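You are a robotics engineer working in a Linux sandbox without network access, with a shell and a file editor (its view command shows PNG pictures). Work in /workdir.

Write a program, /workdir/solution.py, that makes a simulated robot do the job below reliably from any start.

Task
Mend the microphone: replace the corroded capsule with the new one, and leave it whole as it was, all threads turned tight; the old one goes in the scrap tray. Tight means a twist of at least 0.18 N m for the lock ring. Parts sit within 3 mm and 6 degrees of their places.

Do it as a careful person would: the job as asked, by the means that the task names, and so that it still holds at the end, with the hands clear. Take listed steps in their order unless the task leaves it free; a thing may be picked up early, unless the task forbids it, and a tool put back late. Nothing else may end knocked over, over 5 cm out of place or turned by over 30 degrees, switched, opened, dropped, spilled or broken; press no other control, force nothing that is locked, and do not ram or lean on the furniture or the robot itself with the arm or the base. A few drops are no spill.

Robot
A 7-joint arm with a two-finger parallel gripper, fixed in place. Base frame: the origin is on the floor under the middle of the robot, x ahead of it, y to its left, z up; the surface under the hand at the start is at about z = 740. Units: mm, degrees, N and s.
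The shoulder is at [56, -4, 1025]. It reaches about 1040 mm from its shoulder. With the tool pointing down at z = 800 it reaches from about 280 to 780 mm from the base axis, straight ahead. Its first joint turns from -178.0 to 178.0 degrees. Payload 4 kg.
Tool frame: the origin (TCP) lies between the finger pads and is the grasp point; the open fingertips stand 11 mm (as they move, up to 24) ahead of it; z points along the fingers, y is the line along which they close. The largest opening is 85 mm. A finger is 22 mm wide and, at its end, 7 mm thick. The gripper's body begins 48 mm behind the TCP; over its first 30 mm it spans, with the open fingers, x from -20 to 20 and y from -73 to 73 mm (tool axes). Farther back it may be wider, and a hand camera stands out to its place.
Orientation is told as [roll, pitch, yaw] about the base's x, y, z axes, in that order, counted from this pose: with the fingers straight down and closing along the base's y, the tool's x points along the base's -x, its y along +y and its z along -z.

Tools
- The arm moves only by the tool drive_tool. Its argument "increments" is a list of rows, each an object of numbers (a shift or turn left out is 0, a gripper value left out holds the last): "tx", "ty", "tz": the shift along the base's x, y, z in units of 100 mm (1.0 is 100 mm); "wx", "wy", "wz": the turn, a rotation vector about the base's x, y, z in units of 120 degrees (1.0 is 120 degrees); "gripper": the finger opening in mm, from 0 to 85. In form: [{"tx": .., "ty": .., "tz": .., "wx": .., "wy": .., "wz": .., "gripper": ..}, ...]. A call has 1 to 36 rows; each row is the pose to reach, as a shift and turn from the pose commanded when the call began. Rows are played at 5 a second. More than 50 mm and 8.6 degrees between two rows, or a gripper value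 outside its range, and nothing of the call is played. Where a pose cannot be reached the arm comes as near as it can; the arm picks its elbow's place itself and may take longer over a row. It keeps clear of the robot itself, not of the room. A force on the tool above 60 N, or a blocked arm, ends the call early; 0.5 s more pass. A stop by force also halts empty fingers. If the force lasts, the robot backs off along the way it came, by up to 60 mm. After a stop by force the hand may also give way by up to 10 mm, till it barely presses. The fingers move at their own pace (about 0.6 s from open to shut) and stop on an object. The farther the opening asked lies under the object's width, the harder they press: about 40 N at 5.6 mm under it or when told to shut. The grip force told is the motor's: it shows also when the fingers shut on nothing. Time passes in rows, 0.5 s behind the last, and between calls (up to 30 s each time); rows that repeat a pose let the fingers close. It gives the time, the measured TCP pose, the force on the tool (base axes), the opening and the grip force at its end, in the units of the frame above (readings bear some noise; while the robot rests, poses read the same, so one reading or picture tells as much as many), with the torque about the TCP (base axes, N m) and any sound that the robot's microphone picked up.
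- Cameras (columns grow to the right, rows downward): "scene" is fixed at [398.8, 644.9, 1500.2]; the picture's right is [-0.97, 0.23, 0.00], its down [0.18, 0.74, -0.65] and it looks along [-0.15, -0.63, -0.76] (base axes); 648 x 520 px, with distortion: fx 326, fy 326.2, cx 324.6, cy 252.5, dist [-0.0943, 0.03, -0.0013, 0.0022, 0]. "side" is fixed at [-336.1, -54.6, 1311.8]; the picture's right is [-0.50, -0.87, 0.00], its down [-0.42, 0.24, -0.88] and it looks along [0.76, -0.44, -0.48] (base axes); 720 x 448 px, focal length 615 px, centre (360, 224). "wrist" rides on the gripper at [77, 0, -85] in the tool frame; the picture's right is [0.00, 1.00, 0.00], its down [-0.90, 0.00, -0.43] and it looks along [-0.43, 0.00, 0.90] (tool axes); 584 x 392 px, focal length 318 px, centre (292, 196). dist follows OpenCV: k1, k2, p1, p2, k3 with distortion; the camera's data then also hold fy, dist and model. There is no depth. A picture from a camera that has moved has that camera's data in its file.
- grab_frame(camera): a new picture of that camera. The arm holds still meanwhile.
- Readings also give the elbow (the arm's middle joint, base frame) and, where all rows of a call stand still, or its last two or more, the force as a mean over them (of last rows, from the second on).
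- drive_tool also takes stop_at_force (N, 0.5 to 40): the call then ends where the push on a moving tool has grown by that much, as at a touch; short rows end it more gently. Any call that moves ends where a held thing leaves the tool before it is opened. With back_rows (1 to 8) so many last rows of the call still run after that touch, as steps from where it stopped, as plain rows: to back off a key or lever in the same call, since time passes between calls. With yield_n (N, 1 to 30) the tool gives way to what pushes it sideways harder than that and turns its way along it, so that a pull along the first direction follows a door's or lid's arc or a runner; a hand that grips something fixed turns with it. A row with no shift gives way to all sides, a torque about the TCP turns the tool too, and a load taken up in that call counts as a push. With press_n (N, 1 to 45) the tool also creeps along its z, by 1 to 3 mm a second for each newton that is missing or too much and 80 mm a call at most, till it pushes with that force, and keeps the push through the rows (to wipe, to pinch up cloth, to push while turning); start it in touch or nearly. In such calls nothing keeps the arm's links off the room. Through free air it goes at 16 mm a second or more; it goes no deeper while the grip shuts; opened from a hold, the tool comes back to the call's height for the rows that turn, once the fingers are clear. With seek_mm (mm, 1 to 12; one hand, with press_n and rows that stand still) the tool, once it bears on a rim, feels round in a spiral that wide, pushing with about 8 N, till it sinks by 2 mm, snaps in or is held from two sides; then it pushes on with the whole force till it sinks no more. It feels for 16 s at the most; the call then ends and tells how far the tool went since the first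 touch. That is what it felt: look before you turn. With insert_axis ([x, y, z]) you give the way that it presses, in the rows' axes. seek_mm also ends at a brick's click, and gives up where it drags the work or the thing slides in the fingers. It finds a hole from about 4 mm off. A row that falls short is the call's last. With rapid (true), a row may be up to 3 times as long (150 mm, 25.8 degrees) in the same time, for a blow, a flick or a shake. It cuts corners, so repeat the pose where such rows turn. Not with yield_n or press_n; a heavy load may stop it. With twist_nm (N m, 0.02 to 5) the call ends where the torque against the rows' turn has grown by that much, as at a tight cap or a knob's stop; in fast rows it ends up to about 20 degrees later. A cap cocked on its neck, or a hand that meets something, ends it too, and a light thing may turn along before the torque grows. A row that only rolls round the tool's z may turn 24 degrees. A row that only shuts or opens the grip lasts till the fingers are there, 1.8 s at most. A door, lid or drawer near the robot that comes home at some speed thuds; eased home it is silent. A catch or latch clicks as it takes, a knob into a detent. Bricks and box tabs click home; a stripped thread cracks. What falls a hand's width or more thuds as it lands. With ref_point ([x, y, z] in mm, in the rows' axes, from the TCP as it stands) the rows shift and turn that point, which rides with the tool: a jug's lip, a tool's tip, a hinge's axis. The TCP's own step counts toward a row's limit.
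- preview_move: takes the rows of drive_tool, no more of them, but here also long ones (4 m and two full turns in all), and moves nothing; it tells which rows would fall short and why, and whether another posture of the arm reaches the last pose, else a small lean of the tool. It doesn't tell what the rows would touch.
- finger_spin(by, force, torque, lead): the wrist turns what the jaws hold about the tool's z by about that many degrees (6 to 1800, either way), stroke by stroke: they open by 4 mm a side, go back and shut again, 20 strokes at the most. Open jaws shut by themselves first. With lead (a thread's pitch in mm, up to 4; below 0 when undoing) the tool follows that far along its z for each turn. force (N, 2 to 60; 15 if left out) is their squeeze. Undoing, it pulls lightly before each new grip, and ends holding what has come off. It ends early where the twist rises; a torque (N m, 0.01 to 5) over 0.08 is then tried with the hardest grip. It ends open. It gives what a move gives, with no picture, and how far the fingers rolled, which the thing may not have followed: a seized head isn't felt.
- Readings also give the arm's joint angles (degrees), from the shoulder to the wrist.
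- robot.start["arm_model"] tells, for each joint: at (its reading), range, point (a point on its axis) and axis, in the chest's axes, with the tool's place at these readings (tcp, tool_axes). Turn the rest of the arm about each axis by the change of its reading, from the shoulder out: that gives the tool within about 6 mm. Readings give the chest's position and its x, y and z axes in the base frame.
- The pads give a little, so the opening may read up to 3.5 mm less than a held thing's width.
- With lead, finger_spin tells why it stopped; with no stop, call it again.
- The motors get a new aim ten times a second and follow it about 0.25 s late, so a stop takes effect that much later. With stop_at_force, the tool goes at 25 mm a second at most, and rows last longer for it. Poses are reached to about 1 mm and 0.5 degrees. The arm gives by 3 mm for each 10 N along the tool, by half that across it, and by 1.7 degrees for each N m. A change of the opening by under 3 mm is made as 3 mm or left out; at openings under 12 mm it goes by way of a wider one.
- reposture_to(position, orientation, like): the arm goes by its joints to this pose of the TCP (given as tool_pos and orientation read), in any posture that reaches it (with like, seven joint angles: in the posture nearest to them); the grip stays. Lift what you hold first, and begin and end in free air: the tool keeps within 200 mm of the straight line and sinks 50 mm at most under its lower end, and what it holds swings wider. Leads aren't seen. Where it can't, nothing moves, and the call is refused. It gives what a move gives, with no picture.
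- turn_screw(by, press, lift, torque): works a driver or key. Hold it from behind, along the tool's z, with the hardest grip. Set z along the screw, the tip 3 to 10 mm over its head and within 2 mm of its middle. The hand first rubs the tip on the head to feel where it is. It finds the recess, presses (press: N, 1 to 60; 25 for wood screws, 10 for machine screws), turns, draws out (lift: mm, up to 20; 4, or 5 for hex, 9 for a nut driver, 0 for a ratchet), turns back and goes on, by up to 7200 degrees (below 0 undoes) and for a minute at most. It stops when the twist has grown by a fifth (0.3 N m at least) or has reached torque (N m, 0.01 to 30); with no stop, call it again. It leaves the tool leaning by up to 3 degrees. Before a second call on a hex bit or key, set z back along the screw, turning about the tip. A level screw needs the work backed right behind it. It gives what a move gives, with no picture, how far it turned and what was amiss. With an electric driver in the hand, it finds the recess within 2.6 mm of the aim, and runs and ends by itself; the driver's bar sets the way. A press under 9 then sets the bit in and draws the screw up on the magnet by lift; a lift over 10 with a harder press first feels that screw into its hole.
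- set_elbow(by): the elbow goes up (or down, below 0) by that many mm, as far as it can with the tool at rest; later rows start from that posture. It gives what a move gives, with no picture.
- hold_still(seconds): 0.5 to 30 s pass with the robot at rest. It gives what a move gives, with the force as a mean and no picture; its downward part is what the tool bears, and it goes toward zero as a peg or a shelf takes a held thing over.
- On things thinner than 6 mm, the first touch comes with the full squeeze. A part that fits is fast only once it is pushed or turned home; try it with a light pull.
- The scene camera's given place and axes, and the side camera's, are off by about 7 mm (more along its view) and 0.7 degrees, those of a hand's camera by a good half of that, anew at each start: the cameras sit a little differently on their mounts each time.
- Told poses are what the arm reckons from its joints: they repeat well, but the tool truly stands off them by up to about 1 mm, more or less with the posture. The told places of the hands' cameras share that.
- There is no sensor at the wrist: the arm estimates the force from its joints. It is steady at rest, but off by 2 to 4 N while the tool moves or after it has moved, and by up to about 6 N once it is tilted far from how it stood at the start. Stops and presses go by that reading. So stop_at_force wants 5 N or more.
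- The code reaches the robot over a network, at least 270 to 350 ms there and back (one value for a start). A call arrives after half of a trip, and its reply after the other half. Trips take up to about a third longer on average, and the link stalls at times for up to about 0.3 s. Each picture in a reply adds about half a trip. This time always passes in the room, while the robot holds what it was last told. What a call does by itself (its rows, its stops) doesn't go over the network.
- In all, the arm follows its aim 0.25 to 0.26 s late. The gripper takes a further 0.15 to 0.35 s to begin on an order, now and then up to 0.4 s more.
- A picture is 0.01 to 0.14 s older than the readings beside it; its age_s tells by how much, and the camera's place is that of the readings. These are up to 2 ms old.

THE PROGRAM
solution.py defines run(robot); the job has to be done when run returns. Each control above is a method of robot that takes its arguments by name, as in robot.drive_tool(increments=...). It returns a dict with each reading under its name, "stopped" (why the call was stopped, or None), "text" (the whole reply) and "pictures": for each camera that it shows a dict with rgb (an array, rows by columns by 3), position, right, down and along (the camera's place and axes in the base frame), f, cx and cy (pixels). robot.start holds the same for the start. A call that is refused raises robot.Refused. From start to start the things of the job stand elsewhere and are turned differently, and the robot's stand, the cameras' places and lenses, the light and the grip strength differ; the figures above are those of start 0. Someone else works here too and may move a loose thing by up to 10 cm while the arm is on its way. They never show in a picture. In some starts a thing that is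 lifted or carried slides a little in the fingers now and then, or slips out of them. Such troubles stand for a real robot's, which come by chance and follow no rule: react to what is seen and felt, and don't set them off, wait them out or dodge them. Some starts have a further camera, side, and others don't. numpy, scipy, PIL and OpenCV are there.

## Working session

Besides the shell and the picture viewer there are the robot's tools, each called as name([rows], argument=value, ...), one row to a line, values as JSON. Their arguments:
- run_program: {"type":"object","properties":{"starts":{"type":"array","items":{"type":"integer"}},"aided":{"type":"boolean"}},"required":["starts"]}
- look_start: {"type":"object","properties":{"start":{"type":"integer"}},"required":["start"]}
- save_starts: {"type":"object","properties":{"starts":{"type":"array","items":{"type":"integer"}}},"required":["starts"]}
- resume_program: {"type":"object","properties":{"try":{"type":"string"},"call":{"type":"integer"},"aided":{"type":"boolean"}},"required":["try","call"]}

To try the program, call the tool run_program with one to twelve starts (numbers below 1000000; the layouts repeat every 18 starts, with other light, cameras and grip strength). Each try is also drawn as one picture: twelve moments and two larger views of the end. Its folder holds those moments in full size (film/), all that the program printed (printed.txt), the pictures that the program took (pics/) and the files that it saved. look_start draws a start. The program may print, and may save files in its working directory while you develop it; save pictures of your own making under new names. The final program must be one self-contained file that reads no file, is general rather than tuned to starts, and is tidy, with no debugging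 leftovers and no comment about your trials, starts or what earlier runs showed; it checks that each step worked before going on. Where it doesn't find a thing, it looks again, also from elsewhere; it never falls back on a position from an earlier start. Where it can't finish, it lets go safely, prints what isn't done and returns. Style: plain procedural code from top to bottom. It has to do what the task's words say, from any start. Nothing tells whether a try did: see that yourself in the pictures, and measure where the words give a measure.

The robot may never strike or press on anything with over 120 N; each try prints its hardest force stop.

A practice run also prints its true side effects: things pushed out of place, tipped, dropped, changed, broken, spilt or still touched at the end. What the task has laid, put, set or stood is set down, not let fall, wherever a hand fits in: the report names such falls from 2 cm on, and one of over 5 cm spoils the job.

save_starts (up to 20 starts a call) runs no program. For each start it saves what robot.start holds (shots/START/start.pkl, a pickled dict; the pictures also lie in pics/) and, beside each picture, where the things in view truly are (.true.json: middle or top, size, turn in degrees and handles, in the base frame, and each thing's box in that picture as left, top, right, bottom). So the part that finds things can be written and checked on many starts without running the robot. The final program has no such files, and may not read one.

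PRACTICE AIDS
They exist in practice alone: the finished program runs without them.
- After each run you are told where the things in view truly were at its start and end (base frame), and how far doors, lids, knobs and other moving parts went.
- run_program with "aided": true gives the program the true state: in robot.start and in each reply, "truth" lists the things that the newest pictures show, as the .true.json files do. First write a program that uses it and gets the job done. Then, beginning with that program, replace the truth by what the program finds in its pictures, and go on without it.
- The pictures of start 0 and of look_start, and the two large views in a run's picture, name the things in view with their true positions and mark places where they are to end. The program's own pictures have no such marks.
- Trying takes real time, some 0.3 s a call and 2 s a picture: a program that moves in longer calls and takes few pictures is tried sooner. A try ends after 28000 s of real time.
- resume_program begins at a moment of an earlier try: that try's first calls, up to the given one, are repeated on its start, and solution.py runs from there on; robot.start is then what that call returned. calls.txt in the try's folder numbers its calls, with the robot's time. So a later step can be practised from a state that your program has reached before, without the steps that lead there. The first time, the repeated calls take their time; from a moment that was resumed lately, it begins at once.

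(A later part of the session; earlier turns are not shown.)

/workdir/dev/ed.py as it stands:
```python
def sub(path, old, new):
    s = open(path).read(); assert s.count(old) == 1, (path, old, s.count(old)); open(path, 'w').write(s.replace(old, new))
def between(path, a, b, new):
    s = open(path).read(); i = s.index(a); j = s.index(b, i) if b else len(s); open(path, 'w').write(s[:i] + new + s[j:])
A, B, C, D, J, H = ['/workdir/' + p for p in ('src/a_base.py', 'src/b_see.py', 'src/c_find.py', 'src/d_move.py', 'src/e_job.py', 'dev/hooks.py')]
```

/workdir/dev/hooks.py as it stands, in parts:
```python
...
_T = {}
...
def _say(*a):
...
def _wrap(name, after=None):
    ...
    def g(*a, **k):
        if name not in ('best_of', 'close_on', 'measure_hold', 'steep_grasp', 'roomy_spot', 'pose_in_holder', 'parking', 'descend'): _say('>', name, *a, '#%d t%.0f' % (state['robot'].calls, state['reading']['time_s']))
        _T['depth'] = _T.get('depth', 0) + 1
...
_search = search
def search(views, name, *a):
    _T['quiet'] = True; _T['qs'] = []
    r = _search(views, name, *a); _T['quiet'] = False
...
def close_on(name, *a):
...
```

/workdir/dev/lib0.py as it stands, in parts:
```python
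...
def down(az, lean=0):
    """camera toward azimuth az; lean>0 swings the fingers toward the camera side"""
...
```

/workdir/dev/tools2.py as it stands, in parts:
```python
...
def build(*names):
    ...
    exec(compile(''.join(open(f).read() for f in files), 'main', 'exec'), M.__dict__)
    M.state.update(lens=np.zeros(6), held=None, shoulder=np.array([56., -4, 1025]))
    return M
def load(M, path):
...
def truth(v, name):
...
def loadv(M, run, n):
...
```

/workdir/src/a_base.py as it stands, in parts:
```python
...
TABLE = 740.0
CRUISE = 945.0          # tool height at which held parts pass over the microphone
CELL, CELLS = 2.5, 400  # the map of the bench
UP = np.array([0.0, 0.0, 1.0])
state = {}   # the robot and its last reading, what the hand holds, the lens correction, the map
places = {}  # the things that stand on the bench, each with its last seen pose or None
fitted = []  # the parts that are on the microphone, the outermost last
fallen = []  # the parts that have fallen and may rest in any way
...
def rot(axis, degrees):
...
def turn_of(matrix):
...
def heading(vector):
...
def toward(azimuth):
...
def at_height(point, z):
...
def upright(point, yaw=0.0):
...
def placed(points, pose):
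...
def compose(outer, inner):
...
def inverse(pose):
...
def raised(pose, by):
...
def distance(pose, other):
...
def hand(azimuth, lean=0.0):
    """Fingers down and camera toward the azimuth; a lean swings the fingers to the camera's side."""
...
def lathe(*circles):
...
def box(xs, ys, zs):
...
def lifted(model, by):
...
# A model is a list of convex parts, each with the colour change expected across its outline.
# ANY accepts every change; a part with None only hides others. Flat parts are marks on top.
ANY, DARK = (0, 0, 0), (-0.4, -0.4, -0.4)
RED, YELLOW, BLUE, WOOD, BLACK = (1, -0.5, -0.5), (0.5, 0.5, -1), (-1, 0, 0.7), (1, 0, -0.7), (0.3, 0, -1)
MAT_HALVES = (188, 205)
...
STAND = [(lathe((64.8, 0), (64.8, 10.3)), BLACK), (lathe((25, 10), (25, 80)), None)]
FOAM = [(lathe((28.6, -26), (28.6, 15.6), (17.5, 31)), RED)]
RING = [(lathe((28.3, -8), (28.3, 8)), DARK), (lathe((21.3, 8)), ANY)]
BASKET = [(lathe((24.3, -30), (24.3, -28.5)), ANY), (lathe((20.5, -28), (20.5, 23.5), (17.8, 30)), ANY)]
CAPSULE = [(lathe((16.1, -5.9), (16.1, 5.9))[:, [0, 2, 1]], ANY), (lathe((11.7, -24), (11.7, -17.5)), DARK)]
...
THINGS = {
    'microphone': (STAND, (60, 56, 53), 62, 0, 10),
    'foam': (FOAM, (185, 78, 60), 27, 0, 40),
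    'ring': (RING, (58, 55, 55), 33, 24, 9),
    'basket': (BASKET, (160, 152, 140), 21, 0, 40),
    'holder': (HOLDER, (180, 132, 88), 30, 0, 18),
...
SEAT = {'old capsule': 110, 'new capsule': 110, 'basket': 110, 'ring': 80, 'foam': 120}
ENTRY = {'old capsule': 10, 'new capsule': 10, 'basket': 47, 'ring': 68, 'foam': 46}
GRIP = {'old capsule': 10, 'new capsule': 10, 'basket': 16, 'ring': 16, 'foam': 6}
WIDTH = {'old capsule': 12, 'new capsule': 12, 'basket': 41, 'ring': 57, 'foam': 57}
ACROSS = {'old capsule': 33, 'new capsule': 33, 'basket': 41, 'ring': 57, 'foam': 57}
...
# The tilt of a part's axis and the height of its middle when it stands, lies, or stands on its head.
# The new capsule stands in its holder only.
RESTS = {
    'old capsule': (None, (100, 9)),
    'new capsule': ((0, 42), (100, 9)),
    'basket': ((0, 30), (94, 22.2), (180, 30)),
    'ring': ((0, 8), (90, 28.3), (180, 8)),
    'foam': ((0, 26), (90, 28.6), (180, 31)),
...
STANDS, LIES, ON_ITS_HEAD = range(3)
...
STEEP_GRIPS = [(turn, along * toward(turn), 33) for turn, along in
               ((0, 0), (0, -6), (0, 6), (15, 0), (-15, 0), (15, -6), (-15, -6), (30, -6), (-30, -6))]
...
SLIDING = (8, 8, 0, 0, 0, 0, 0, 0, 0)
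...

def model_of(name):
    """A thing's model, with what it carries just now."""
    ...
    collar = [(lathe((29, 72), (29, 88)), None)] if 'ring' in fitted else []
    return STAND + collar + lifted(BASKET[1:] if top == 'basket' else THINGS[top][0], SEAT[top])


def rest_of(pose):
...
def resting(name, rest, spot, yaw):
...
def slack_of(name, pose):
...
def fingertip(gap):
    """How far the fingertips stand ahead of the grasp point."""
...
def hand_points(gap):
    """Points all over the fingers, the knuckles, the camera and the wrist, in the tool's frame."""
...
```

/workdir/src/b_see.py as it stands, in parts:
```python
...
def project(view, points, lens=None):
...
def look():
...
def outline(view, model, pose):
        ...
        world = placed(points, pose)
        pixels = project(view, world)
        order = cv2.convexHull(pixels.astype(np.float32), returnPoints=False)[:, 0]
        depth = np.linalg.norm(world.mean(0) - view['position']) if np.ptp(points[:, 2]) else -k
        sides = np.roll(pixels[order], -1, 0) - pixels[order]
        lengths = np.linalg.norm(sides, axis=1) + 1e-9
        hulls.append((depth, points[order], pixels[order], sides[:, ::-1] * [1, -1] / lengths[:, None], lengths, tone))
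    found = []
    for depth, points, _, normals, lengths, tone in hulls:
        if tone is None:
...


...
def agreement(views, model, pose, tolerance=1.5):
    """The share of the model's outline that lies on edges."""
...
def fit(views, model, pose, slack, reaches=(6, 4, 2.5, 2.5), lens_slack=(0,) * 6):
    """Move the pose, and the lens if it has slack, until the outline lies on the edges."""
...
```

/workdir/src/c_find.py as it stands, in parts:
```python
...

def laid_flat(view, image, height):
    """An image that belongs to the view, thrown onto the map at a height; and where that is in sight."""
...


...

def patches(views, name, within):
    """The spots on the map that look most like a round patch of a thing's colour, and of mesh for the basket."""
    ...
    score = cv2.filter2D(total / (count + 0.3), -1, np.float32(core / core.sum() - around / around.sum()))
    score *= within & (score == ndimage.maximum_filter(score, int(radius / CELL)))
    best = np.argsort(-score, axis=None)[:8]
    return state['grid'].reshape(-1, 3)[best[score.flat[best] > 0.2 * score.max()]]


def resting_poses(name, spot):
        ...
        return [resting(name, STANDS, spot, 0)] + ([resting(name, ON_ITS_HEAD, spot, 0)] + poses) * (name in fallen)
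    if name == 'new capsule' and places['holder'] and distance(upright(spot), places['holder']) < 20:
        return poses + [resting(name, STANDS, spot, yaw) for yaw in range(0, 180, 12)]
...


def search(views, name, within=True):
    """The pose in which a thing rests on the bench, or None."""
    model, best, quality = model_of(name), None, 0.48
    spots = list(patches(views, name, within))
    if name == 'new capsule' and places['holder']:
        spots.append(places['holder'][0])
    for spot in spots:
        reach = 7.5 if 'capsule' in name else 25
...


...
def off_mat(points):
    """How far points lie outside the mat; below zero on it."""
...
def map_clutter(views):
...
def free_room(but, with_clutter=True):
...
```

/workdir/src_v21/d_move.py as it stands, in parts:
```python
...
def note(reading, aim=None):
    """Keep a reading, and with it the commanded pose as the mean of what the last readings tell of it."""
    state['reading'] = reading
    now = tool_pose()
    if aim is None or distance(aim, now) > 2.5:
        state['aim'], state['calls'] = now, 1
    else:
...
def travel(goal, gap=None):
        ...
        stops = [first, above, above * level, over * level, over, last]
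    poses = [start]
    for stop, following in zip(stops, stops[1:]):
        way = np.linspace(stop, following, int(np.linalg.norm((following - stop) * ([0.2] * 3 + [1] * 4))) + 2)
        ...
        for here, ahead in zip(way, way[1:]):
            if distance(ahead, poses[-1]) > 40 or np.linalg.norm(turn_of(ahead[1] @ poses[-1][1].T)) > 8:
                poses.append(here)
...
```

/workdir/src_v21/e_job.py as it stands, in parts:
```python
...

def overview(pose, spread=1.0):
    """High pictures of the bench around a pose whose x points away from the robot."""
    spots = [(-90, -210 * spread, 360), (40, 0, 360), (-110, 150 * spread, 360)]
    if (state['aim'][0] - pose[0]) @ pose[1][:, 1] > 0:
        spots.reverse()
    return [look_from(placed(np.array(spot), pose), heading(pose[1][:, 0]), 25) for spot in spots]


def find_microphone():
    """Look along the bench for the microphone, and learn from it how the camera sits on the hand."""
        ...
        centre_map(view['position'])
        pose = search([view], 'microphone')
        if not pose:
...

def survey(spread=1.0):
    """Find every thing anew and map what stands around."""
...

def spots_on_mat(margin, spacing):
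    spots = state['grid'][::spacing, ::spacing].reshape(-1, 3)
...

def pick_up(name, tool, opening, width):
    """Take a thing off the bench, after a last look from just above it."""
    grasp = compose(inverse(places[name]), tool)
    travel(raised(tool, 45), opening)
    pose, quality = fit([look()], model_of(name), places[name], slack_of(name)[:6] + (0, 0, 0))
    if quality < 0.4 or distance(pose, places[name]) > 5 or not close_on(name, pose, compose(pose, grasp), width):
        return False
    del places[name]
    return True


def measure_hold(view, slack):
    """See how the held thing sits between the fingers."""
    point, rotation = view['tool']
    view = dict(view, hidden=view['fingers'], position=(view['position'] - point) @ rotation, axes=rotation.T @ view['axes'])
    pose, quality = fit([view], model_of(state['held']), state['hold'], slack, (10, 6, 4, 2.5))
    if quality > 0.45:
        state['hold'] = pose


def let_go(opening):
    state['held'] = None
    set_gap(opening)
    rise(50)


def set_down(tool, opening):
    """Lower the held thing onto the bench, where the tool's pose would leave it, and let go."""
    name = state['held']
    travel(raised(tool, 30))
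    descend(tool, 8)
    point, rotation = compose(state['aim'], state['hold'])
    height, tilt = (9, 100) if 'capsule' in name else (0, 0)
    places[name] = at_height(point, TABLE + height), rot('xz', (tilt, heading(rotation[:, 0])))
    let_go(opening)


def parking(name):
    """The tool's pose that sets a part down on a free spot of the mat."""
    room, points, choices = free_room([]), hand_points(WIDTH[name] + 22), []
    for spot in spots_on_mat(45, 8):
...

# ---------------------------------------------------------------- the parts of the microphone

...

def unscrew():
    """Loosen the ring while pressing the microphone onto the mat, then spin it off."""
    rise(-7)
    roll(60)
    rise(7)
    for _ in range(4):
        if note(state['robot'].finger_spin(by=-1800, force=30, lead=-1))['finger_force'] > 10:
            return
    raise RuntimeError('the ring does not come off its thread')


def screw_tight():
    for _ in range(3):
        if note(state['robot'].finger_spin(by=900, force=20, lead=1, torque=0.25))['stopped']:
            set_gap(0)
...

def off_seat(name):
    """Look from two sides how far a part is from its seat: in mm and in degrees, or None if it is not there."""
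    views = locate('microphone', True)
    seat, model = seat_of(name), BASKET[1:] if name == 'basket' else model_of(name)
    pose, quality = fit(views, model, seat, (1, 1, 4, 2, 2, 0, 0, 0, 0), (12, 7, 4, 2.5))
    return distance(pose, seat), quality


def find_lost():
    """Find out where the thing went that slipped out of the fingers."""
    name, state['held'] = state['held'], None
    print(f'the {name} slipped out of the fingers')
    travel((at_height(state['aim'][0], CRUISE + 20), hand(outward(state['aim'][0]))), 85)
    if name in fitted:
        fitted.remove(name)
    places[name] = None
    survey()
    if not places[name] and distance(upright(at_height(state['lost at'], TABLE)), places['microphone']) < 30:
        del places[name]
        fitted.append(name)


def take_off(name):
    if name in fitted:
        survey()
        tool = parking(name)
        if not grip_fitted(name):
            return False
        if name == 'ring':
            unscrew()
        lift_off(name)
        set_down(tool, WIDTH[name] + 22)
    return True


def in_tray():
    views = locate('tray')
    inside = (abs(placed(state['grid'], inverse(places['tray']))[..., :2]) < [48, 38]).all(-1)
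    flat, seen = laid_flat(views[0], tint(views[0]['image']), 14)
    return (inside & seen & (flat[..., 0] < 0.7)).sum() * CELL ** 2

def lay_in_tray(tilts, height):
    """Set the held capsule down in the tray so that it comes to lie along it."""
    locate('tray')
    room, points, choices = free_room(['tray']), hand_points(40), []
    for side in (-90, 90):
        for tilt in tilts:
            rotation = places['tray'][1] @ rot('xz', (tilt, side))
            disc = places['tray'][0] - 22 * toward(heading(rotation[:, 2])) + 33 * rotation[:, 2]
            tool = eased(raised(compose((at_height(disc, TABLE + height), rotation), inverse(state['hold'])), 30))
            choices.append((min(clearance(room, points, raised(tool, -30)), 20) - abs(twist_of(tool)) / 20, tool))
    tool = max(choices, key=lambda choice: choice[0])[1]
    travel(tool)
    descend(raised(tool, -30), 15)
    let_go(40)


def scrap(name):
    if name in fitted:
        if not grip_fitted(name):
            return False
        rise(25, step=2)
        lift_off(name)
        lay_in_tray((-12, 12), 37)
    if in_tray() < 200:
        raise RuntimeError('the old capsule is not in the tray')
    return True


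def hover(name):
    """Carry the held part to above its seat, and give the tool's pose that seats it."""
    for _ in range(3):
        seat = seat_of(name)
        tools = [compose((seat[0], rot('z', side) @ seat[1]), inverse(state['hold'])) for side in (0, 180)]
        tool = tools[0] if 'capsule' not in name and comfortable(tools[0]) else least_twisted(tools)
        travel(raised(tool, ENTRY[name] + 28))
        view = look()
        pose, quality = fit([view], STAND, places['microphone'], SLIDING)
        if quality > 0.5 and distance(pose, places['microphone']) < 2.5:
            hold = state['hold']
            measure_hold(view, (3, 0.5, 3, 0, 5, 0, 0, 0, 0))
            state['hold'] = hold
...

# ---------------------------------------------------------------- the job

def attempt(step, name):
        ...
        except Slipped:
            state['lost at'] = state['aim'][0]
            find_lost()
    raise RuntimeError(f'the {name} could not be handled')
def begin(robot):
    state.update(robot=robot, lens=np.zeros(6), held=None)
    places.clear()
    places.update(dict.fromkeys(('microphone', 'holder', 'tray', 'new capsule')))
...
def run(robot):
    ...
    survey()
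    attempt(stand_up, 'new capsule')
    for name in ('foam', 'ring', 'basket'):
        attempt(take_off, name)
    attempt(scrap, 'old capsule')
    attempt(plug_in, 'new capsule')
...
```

View /workdir/v/m.png

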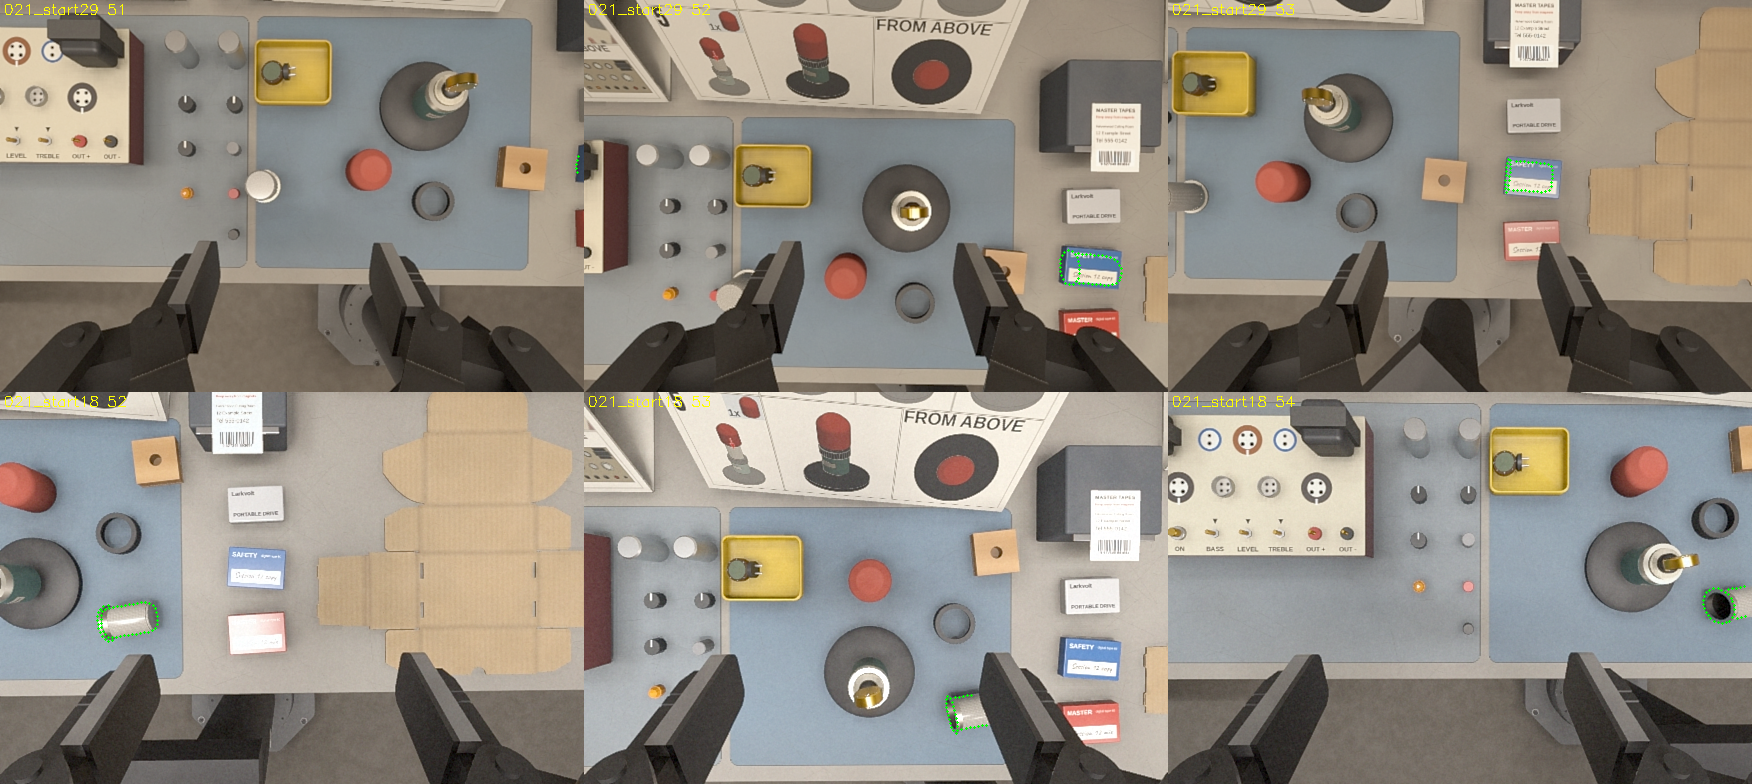

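```bash
cd /workdir/dev && python - <<'E'
from ed import *
sub(A, "# ANY accepts every change; a part with None only hides others. Flat parts are marks on top.",
       "# ANY accepts every change; a part with None only hides others. Flat parts are marks on an end.")
sub(A, "(17.5, 31)), RED)]", "(17.5, 31)), RED), (lathe((21, -26)), ANY)]")
sub(A, "(lathe((21.3, 8)), ANY)]", "(lathe((21.3, 8)), ANY), (lathe((25, -8)), ANY),\n        (lathe((21.3, -0.1)), ANY)]")
sub(A, "(17.8, 30)), ANY)]", "(17.8, 30)), ANY),\n          (lathe((19.5, -30)), DARK)]")
sub(A, "lifted(BASKET[1:] if top == 'basket' else THINGS[top][0], SEAT[top])", "lifted(shown_when_fitted(top), SEAT[top])")
sub(A, '''def model_of(name):''', '''def shown_when_fitted(name):
    return {'basket': BASKET[1:2], 'foam': FOAM[:1], 'ring': RING[:2]}.get(name, CAPSULE)


def model_of(name):''')
sub(B, '''        pixels = project(view, world)
        order = cv2.convexHull(pixels.astype(np.float32), returnPoints=False)[:, 0]
        depth = np.linalg.norm(world.mean(0) - view['position']) if np.ptp(points[:, 2]) else -k
''', '''        sight, flat = view['position'] - world.mean(0), not np.ptp(points[:, 2])
        if flat and np.copysign(1, points[0, 2]) * sight @ pose[1][:, 2] < 0.12 * np.linalg.norm(sight):
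            continue
        pixels = project(view, world)
        order = cv2.convexHull(pixels.astype(np.float32), returnPoints=False)[:, 0]
        depth = -k if flat else np.linalg.norm(sight)
''')
sub(B, "    found = []\n", "    found = [np.zeros((0, 10))]\n")
sub(C, "def patches(views, name, within):", "def patches(views, name, within=True):")
sub(C, "score *= within & (score ==", "score *= within & state['vacant'] & (score ==")
sub(C, "    return state['grid'].reshape(-1, 3)[best[score.flat[best] > 0.2 * score.max()]]", "    return list(state['grid'].reshape(-1, 3)[best[score.flat[best] > 0.2 * score.max()]])")
sub(C, '''def search(views, name, within=True):
    """The pose in which a thing rests on the bench, or None."""
    model, best, quality = model_of(name), None, 0.48
    spots = list(patches(views, name, within))
    if name == 'new capsule' and places['holder']:
        spots.append(places['holder'][0])
''', '''def search(views, name, spots):
    """The pose in which a thing rests near one of the spots, or None."""
    model, best, quality = model_of(name), None, 0.48
    if name == 'new capsule' and places['holder']:
        spots = spots + [places['holder'][0]]
''')
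sub(C, "distance(upright(spot), places['holder']) < 20", "distance(upright(at_height(spot, TABLE)), places['holder']) < 20")
sub(C, '''def laid_flat(''', '''def around(pose, radius):
    return np.linalg.norm(state['grid'] - at_height(pose[0], TABLE), axis=-1) < radius


def laid_flat(''')
sub(D, '''    state['reading'] = reading
    now = tool_pose()
''', '''    state['reading'] = reading
    state['snapped'] |= 'snap' in reading['text']
    now = tool_pose()
''')
sub(D, '''    poses = [start]
''', '''    poses, (stride, turn) = [start], (22, 5) if state['held'] else (40, 8)
''')
sub(D, "if distance(ahead, poses[-1]) > 40 or np.linalg.norm(turn_of(ahead[1] @ poses[-1][1].T)) > 8:", "if distance(ahead, poses[-1]) > stride or np.linalg.norm(turn_of(ahead[1] @ poses[-1][1].T)) > turn:")

sub(J, "pose = search([view], 'microphone')", "pose = search([view], 'microphone', patches([view], 'microphone'))")
between(J, 'def overview', 'def find_microphone', '''def overview(pose, spread=1.0):
    """High pictures of the bench around a pose whose x points away from the robot."""
    spots = [(-90, -210 * spread, 360), (40, 0, 360), (-110, 150 * spread, 360)]
    if (state['aim'][0] - pose[0]) @ pose[1][:, 1] > 0:
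        spots.reverse()
    return [look_from(placed(np.array(spot), pose), heading(pose[1][:, 0]), 25) for spot in spots]


''')
between(J, 'def survey(', 'def spots_on_mat', '''def survey(spread=1.0, within=True):
    """Find every thing anew and map what stands around."""
    views = state['views'] = overview(state['mat'], spread)
    within &= off_mat(state['grid']) < 160 * max(spread, 1)
    for name, pose in places.items():
        if not pose or fit(views, model_of(name), pose, slack_of(name, pose), (4, 2.5))[1] < 0.5:
            places[name] = search(views, name, patches(views, name, within)) or pose
    map_clutter(views)


def refit(views, name):
    """Bring a thing's pose up to date; tell whether it is still about where it was."""
    pose, model, least = places[name], model_of(name), 0.5
    if name == 'microphone':
        pose, quality = fit(views, STAND, pose, SLIDING)
        least = 0 if quality > 0.6 else least
        if 'basket' not in fitted:
            pose = max((upright(pose[0], yaw) for yaw in range(0, 180, 6)),
                       key=lambda pose: agreement(views, model[2:], pose, 2))
    elif name in fallen:
        pose = search(views, name, [pose[0]]) or pose
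    pose, quality = fit(views, model, pose, slack_of(name, pose), (9, 5, 2.5, 2.5))
    if quality < least or np.hypot(*(pose[0] - places[name][0])[:2]) > 10:
        return False
    places[name] = pose
    return True


def look_at(name, both_sides):
    spot = places[name][0]
    top = max(points[:, 2].max() for points, _ in model_of(name))
    height = TABLE + top + 42 if name == 'microphone' and not state['held'] else CRUISE
    side = 90 if state['reading']['joint angles'][6] > 0 else -90
    twists = (side, -side) if both_sides else (0,)
    return [look_from(at_height(spot, height), outward(spot) + twist) for twist in twists]


def locate(name, both_sides=False):
    """Measure a thing's pose from just above it. If it is not where it was, search near by, then all over."""
    unseen = np.ones((CELLS, CELLS), bool)
    for spread in (0, 0, 0, 1.0, 0, 1.7, 0, 0.3, 0, 1.0, 0, 0):
        if places[name]:
            views = look_at(name, both_sides or name in fallen)
            if refit(views, name):
                return views
            found = search(views, name, patches(views, name, unseen & around(places[name], 150)))
            if not found and both_sides:
                unseen &= ~around(places[name], 40)
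            places[name] = found or (None if both_sides else places[name])
        if spread and not places[name]:
            survey(spread, unseen.copy())
        both_sides = True
    raise RuntimeError(f'the {name} was not found')


''')
between(J, 'def pick_up(', '# ---------------------------------------------------------------- the parts of', '''def pick_up(name, tool, opening, width):
    """Take a thing off the bench, after a last look from just above it."""
    was = places[name]
    travel(raised(tool, 45), opening)
    pose, quality = fit([look()], model_of(name), was, slack_of(name, was)[:6] + (0, 0, 0))
    tool = compose(pose, compose(inverse(was), tool))
    if quality < 0.4 or distance(pose, was) > 5 or not close_on(name, pose, tool, width):
        return False
    del places[name]
    return True


def holding_at(pose):
    """The tool's pose that gives the held thing this pose."""
    return compose(pose, inverse(state['hold']))


def measure_hold():
    """See how the held thing sits between the fingers, in which it may have slid."""
    view, hold = look(), state['hold']
    point, rotation = view['tool']
    view.update(hidden=view['fingers'], position=(view['position'] - point) @ rotation, axes=rotation.T @ view['axes'])
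    fits = [fit([view], model_of(state['held']), (hold[0] + shift, hold[1]), (2, 0.5, 2, 0, 3, 0, 0, 3, 0), (5, 2.5))
            for shift in box((-5, 0, 5), (0,), (-7, -3.5, 0, 3.5, 7))]
    pose, quality = max(fits, key=lambda found: found[1] - distance(found[0], hold) / 150)
    if quality > 0.4 and distance(pose, hold) < 12:
        state['hold'] = pose


def let_go(opening):
    state['held'] = None
    set_gap(opening)
    rise(50)


def free_spot(name, rest):
    """The pose in which the held part is best put down: with room for the hand, also to take it aslant if it lies."""
    room, points, choices = free_room([name]), hand_points(opening_for(name)), []
    target = places['holder' if name == 'new capsule' else 'microphone']
    for spot in spots_on_mat(35, 8):
        space = clearance(room, lathe((40 if rest == LIES else 30, 2)), upright(spot))
        inward = placed(spot, inverse(state['mat']))[0] + MAT_HALVES[0]
        poses = [resting(name, rest, spot, yaw) for yaw in range(0, 360, 10) if space > 3]
        later = [rest == STANDS or workable(slanted_grasp(name, pose)) for pose in poses]
        for k, pose in enumerate(poses):
            if later[k - 1] and later[k] and later[(k + 1) % 36] and workable(holding_at(pose)):
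                tools = [holding_at(pose)] + ([slanted_grasp(name, pose)] if rest == LIES else [])
                margin = min([35, space + 5] + [clearance(room, points, tool) + 5 for tool in tools])
                cost = distance(pose, target) / 25 + abs(twist_of(tools[0])) / 60 - min(inward, 140) / 20
                choices.append((margin - cost, pose))
    return best_of(choices, f'there is no room for the {name}')[1]


def set_down(pose):
    """Lower the held part until it rests in this pose, and let go."""
    name, gap = state['held'], state['reading']['finger_gap']
    travel(raised(holding_at(pose), 30))
    descend(holding_at(pose), 10)
    places[name] = pose
    let_go(max(opening_for(name), gap + 10))


# ---------------------------------------------------------------- turning parts the right way up

def opening_for(name):
    return ACROSS[name] + (13 if 'capsule' in name else 22)


def grip_point(name, rest, lean):
    """Where in the tool's frame to hold a part's middle so that the fingertips stay just off the bench."""
    height = RESTS[name][rest][1]
    aside = -6.5 * lean / 55 if height < 15 else 0
    depth = (height - 2.5 - (11 - abs(aside)) * np.sin(np.radians(abs(lean)))) / np.cos(np.radians(lean))
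    return np.array([aside, 0, max(fingertip(ACROSS[name]) - depth, 0)])


def slanted_grasp(name, pose):
    """The tool's pose from which a quarter turn about the closing line brings a part nearer to standing."""
    rest, rests = rest_of(pose), RESTS[name]
    points = grip_point(name, rest, 55), grip_point(name, rest - 1, 55 - rests[rest][0] + rests[rest - 1][0])
    rotation = hand(heading(pose[1][:, 0]) + 90, 55)
    return pose[0] - rotation @ max(points, key=lambda point: point[2]), rotation


def steep_grasp(name):
    """The roomiest way to take a lying part from above: the tool's pose, the opening and the width."""
    room, solid_room, choices = free_room([name]), free_room([name], False), []
    middle, ahead = places[name][0], heading(places[name][1][:, 0]) + 90
    for turn, shift, width in STEEP_GRIPS if 'capsule' in name else [(0, (0, 0, 0), ACROSS[name])]:
        ways = []
        for spare, side, lean in box((13, 7), (0, 180), range(-30, 31, 10)):
            points, rotation = hand_points(width + spare), hand(ahead + turn + side, lean)
            tool = middle + rot('z', ahead) @ shift - rotation @ grip_point(name, LIES, lean), rotation
            if workable(tool):
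                tips = points[:, 2] > 0
                margin = min(clearance(room, points[tips], tool) + 6, clearance(room, points[~tips], tool), 16)
                margin += 4 * min(clearance(solid_room, points, tool) - 3, 0)
                cost = abs(lean) / 10 + abs(turn) / 10 + np.linalg.norm(shift) / 8 - spare / 6
                ways.append((margin - cost, tool, width + spare, width))
        choices += sorted(ways, key=lambda way: way[0])[-1:]
    return best_of(choices, f'the {name} lies out of reach')[1:]


def face_grasps(pose):
    """The two ways to take a standing capsule by its faces."""
    return [(pose[0] + GRIP['new capsule'] * UP, hand(heading(pose[1][:, 0]) + side)) for side in (0, 180)]


def put_in_holder():
    """Stand the held capsule in the holder, turned so that the hand has most room; else lay it down."""
    name, choices = state['held'], []
    room, points = free_room([name]), hand_points(50)
    for yaw in range(0, 360, 10):
        pose = resting(name, STANDS, places['holder'][0], yaw)
        if workable(holding_at(pose)):
            later = max(clearance(room, points, tool) for tool in face_grasps(pose))
            choices.append((min(clearance(room, points, holding_at(pose)), 25) + min(later - 8, 0), pose))
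    goal = best_of([choice for choice in choices if choice[0] > -15], 'there is no room at the holder')[1]
    travel(raised(holding_at(goal), 35))
    measure_hold()
    move(raised(holding_at(goal), 25))
    if descend(holding_at(goal), 8) < 5:
        places[name] = goal
        let_go(50)
    else:
        set_down(free_spot(name, LIES))


def stand_up(name):
    """Work toward a part standing the right way up, the capsule in its holder; tell whether it does."""
    close = locate(name, not places[name] or rest_of(places[name]) != STANDS)
    rest = rest_of(places[name])
    if rest == STANDS:
        return True
    map_clutter(close + state['views'])
    room, points, pose = free_room([name]), hand_points(opening_for(name)), places[name]
    poses = [pose] if rest == LIES else [(pose[0], rot('z', yaw) @ pose[1]) for yaw in range(0, 360, 10)]
    ways = [(min(clearance(room, points, slanted_grasp(name, pose)), 30), pose)
            for pose in poses if workable(slanted_grasp(name, pose))]
    if rest == LIES and (not ways or ways[0][0] < 7 or state['blocked']):
        if pick_up(name, *steep_grasp(name)):
            set_down(free_spot(name, LIES))
        return False
    places[name] = best_of([way for way in ways if way[0] > -5], f'there is no room to turn the {name} over')[1]
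    if name == 'new capsule':
        locate('holder')
    if pick_up(name, slanted_grasp(name, places[name]), opening_for(name), ACROSS[name]):
        if name == 'new capsule':
            put_in_holder()
        else:
            set_down(free_spot(name, rest - 1))
    return False


''')
between(J, 'def unscrew', 'def screw_tight', '''def unscrew():
    """Loosen the ring while pressing the microphone onto the mat, then spin it off."""
    rise(-7)
    roll(60)
    rise(7)
    for _ in range(4):
        if 'come off' in (note(state['robot'].finger_spin(by=-1800, force=30, lead=-1))['stopped'] or ''):
            state['ring loose'] = True
            set_gap(0)
            return
    raise RuntimeError('the ring does not come off its thread')


''')
between(J, 'def off_seat', 'def in_tray', '''def off_seat(name):
    """Look from two sides how far a part is from its seat."""
    views = locate('microphone', True)
    seat, model = seat_of(name), shown_when_fitted(name)
    pose, quality = fit(views, model, seat, (1, 1, 4, 2, 2, 0, 0, 0, 0), (12, 7, 4, 2.5))
    return distance(pose, seat), quality


def find_lost():
    """Find out where the part went that slipped out of the fingers: back onto the microphone, or to the bench."""
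    name, state['held'] = state['held'], None
    spot = upright(at_height(state['aim'][0], TABLE))
    print(f'the {name} slipped out of the fingers')
    travel(raised(state['aim'], max(CRUISE - state['aim'][0][2], 20)))
    set_gap(85)
    fitted[:] = [part for part in fitted if part != name] + [name]
    if distance(spot, places['microphone']) < 20 and grip_fitted(name):
        let_go(opening_for(name))
        return
    fitted.remove(name)
    fallen.append(name)
    places[name], state['blocked'] = resting(name, LIES, spot[0], 0), 0
    locate(name, True)


def take_off(name):
    if name in fitted:
        survey()
        if not grip_fitted(name):
            return False
        pose = free_spot(name, STANDS)
        if name == 'ring' and not state['ring loose']:
            unscrew()
        lift_off(name)
        set_down(pose)
    return name not in fallen or stand_up(name)


''')
between(J, 'def lay_in_tray', '# ---------------------------------------------------------------- the job', '''def lay_in_tray(tilts, height):
    """Set the held capsule down in the tray so that it comes to lie along it."""
    gap = state['reading']['finger_gap']
    locate('tray')
    room, points, choices = free_room(['tray']), hand_points(gap + 28), []
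    for side in (-90, 90):
        for tilt in tilts:
            rotation = places['tray'][1] @ rot('xz', (tilt, side))
            disc = places['tray'][0] - 22 * toward(heading(rotation[:, 2])) + 33 * rotation[:, 2]
            tool = eased(raised(holding_at((at_height(disc, TABLE + height), rotation)), 30))
            choices.append((min(clearance(room, points, raised(tool, -30)), 20) - abs(twist_of(tool)) / 20, tool))
    tool = max(choices, key=lambda choice: choice[0])[1]
    travel(tool)
    descend(raised(tool, -30), 15)
    let_go(max(40, gap + 12))


def scrap(name):
    if name in fitted:
        if not grip_fitted(name):
            return False
        rise(25, step=2)
        lift_off(name)
        lay_in_tray((-12, 12), 37)
    if in_tray() > 200:
        places.pop(name, None)
        return True
    places.setdefault(name)
    map_clutter(locate(name, True) + state['views'])
    if pick_up(name, *steep_grasp(name)):
        lay_in_tray((100,), 13)
    return False


def hover(name):
    """Carry the held part to above its seat, and give the tool's pose that seats it."""
    for _ in range(3):
        seat = seat_of(name)
        tools = [holding_at((seat[0], rot('z', yaw) @ seat[1])) for yaw in range(0, 360, 180 if 'capsule' in name else 15)]
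        tool = least_twisted(tools)
        travel(raised(tool, ENTRY[name] + 28))
        pose, quality = fit([look()], STAND, places['microphone'], SLIDING)
        if quality > 0.5 and distance(pose, places['microphone']) < 2.5:
            return tool
        locate('microphone', True)
    raise RuntimeError('the microphone does not stay where it was seen')


def press_home(tool):
    """Set the held capsule's pins on the socket and press, harder each time; tell whether it snapped in."""
    state['snapped'] = False
    descend(raised(tool, 10), 14)
    for options in ({'press_n': 22}, {'press_n': 33}, {'press_n': 45}):
        if not state['snapped']:
            drive([state['aim']] * 10, **options)
    rise(state['reading']['ft_force'][2] / 2)
    return state['snapped']


def plug_in(name):
    if name not in fitted:
        locate('microphone', True)
        if not stand_up(name):
            return False
        room, points = free_room([name]), hand_points(32)
        tool = best_of([(min(clearance(room, points, tool), 15) - abs(twist_of(tool)) / 90, tool)
                        for tool in face_grasps(places[name]) if workable(tool)], 'the holder is out of reach')[1]
        if not pick_up(name, tool, 32, WIDTH[name]):
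            return False
        tool = hover(name)
    elif grip_fitted(name):
        tool = state['aim']
    else:
        return False
    if not press_home(tool):
        rise(30)
        fitted[:] = []
        put_in_holder()
        return False
    fitted[:] = [name]
    let_go(40)
    off_seat(name)
    return True


def put_back(name):
    opening = opening_for(name)
    if name not in fitted:
        if not stand_up(name):
            return False
        room, points, pose = free_room([name]), hand_points(opening), places[name]
        tools = [(pose[0] + GRIP[name] * UP, hand(outward(pose[0]) + twist)) for twist in (0, -45, 45, -90, 90, -135, 135)]
        tool = best_of([(min(clearance(room, points, tool), 15), tool) for tool in tools if workable(tool)],
                       f'the {name} is out of reach')[1]
        if not pick_up(name, tool, opening, WIDTH[name]):
            return False
        if descend(hover(name), 10) > 15:
            rise(ENTRY[name] + 20)
            set_down(free_spot(name, STANDS))
            return False
        fitted.append(name)
        let_go(opening)
    if name == 'ring':
        if not grip_fitted(name, 3):
            return False
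        screw_tight()
        let_go(opening)
    off_seat(name)
    return True


''')
sub(J, '''            state['lost at'] = state['aim'][0]
''', '')
sub(J, "    state.update(robot=robot, lens=np.zeros(6), held=None)\n", "    state.update({'robot': robot, 'lens': np.zeros(6), 'held': None, 'vacant': True, 'snapped': False, 'ring loose': False})\n    fallen.clear()\n")
sub(J, '''    attempt(stand_up, 'new capsule')
''', '''    attempt(stand_up, 'new capsule')
    survey()
    state['vacant'] = ~ndimage.binary_erosion(state['clutter'] > 0, disc(4))
''')
sub(J, '''    if name in fitted:
        survey()
        if not grip_fitted(name):''', '''    if name in fitted:
        if not grip_fitted(name):''')
sub(A, "    'old capsule': (None, (100, 9)),", "    'old capsule': ((0, 42), (100, 9)),")
sub(A, "# The new capsule stands in its holder only.", "# A capsule stands in the holder only.")
sub(H, "'best_of', 'close_on', 'measure_hold', 'steep_grasp', 'roomy_spot', 'pose_in_holder', 'parking', 'descend'", "'best_of', 'close_on', 'measure_hold', 'descend'")
sub(H, "def search(views, name, *a):", "def search(views, name, *a):\n    _say('spots', str([s[:2].round().tolist() for s in a[0]])) if _T.get('verbose') else 0")
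sub('tools2.py', "held=None, shoulder", "held=None, vacant=True, blocked=0, snapped=False, shoulder")
E
cat > t25.py <<'E'
from tools2 import *
import os
np.set_printoptions(precision=1,suppress=True,linewidth=200)
M=build(); rng=np.random.default_rng(0); ims=[]
for d in sorted(glob.glob('/workdir/runs/02[01]*')):
    run=os.path.basename(d)
    for f in sorted(glob.glob(d+'/v0[12]*.pkl')):
        p=pickle.load(open(f,'rb'))
        if p['state'].get('held')!='new capsule' or p['gap']<20: continue
        v=loadv(M,run,int(f[-7:-4])); hold=M.state['hold']; t=truth(v,'capsule'); out=[]
        for sh in ([0,0,0],[0,0,7],[0,0,-7],[-5.7,0,4],[5.7,0,-4]):
            M.state['hold']=(hold[0]+sh,hold[1]); M.look=lambda: dict(v); M.measure_hold(); out.append(M.state['hold'])
        w=M.compose(v['tool'],out[0]); c=w[0]-8.4*w[1][:,2]
        print(run[9:],'nominal-err',(M.compose(v['tool'],hold)[0]-8.4*M.compose(v['tool'],hold)[1][:,2]-t['centre']),'fit-err',c-t['centre'],'tilt',round(np.degrees(np.arccos(w[1][2,2]))),t['tilt'],'spread',np.array([M.distance(o,out[0]) for o in out[1:]]))
E
OMP_NUM_THREADS=1 python t25.py
```

```text
1 nominal-err [ 0.5  1.3 -0. ] fit-err [ 1.8  0.2 -1. ] tilt 6 6 spread [0.  0.6 0.9 0.8]
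4 nominal-err [-0.9  0.7  0.3] fit-err [-0.5 -0.1 -0.1] tilt 4 5 spread [0.  0.  0.1 0. ]
7 nominal-err [-0.7 -0.5  1.2] fit-err [-0.6  0.1 -0.7] tilt 1 2 spread [0.1 0.  0.1 0. ]
8 nominal-err [1.  0.5 0. ] fit-err [ 1.8  0.  -0.2] tilt 4 3 spread [0.  0.  0.1 0.1]
18 nominal-err [ 0.8  0.2 -0.1] fit-err [ 2.3  0.3 -0. ] tilt 3 3 spread [0.1 0.  0.1 0. ]
20 nominal-err [1.2 1.5 0.8] fit-err [ 1.   2.5 -0.3] tilt 2 3 spread [0.  0.  0.  0.1]
22 nominal-err [ 0.1 -0.6  0.3] fit-err [0.9 0.7 0.2] tilt 1 2 spread [0.  0.  0.  0.1]
23 nominal-err [ 0.1 -0.5  0.1] fit-err [ 1.8  0.5 -0.4] tilt 1 1 spread [0.6 0.  0.6 0.5]
24 nominal-err [-1.1 -0.8  0.2] fit-err [-1.6 -1.6 -0.5] tilt 1 2 spread [0.1 0.  0.1 0. ]
27 nominal-err [1.  0.  1.9] fit-err [ 1.  -0.5 -0.1] tilt 2 2 spread [0.3 0.  0.2 0.1]
29 nominal-err [0.1 0.9 1.2] fit-err [ 1.   1.  -0.5] tilt 2 2 spread [0.  0.1 0.  0.1]
30 nominal-err [ 0.8 -0.6  1. ] fit-err [ 1.5 -1.2 -0.1] tilt 3 3 spread [0.  0.  0.  0.1]
31 nominal-err [0.  0.2 2.3] fit-err [-1.5  0.1 -1. ] tilt 3 1 spread [0.  0.1 0.1 0.2]
32 nominal-err [1.1 0.7 0.9] fit-err [0.8 1.6 0. ] tilt 2 3 spread [0.  0.  0.  0.1]
33 nominal-err [ 0.9 -0.4  1.1] fit-err [ 1.2 -0.4  0.2] tilt 2 3 spread [0.  0.  0.2 0.1]
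```

```bash
cd /workdir && ls && wc -l src/*.py dev/*.py && cat mk.sh
```

```text
dev
lg.sh
mk.sh
pics
runs
shots
solution.py
src
src_v20
src_v21
start0
v
   218 src/a_base.py
   145 src/b_see.py
   171 src/c_find.py
   159 src/d_move.py
   540 src/e_job.py
    26 dev/c1.py
    16 dev/e1.py
    23 dev/e2.py
    13 dev/e3.py
    24 dev/e4.py
    17 dev/e5.py
    13 dev/e6.py
    18 dev/e7.py
    22 dev/e8.py
    17 dev/e9.py
     5 dev/ed.py
    24 dev/hand.py
   106 dev/hooks.py
    56 dev/lib0.py
    20 dev/mont.py
    11 dev/resume.py
    10 dev/sv.py
    16 dev/t1.py
    22 dev/t10.py
    31 dev/t11.py
    13 dev/t12.py
    11 dev/t13.py
    17 dev/t14.py
    17 dev/t15.py
    19 dev/t16.py
    24 dev/t2.py
    11 dev/t20.py
     8 dev/t21.py
    12 dev/t22.py
    28 dev/t23.py
    27 dev/t24.py
    14 dev/t25.py
    20 dev/t3.py
    19 dev/t4.py
    48 dev/t5.py
    29 dev/t6.py
    13 dev/t7.py
    10 dev/t8.py
    16 dev/t9.py
    17 dev/tools.py
    41 dev/tools2.py
   113 dev/vis0.py
     6 dev/x1.py
    22 dev/x2.py
  2278 total
#!/bin/bash
# mk.sh [dev|final] [extra]
cd /workdir; cat src/*.py > solution.py
if [ "$1" != final ]; then cat dev/hooks.py >> solution.py; fi
if [ -n "$2" ]; then cat $2 >> solution.py; fi
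python -m py_compile solution.py && rm -rf __pycache__
```

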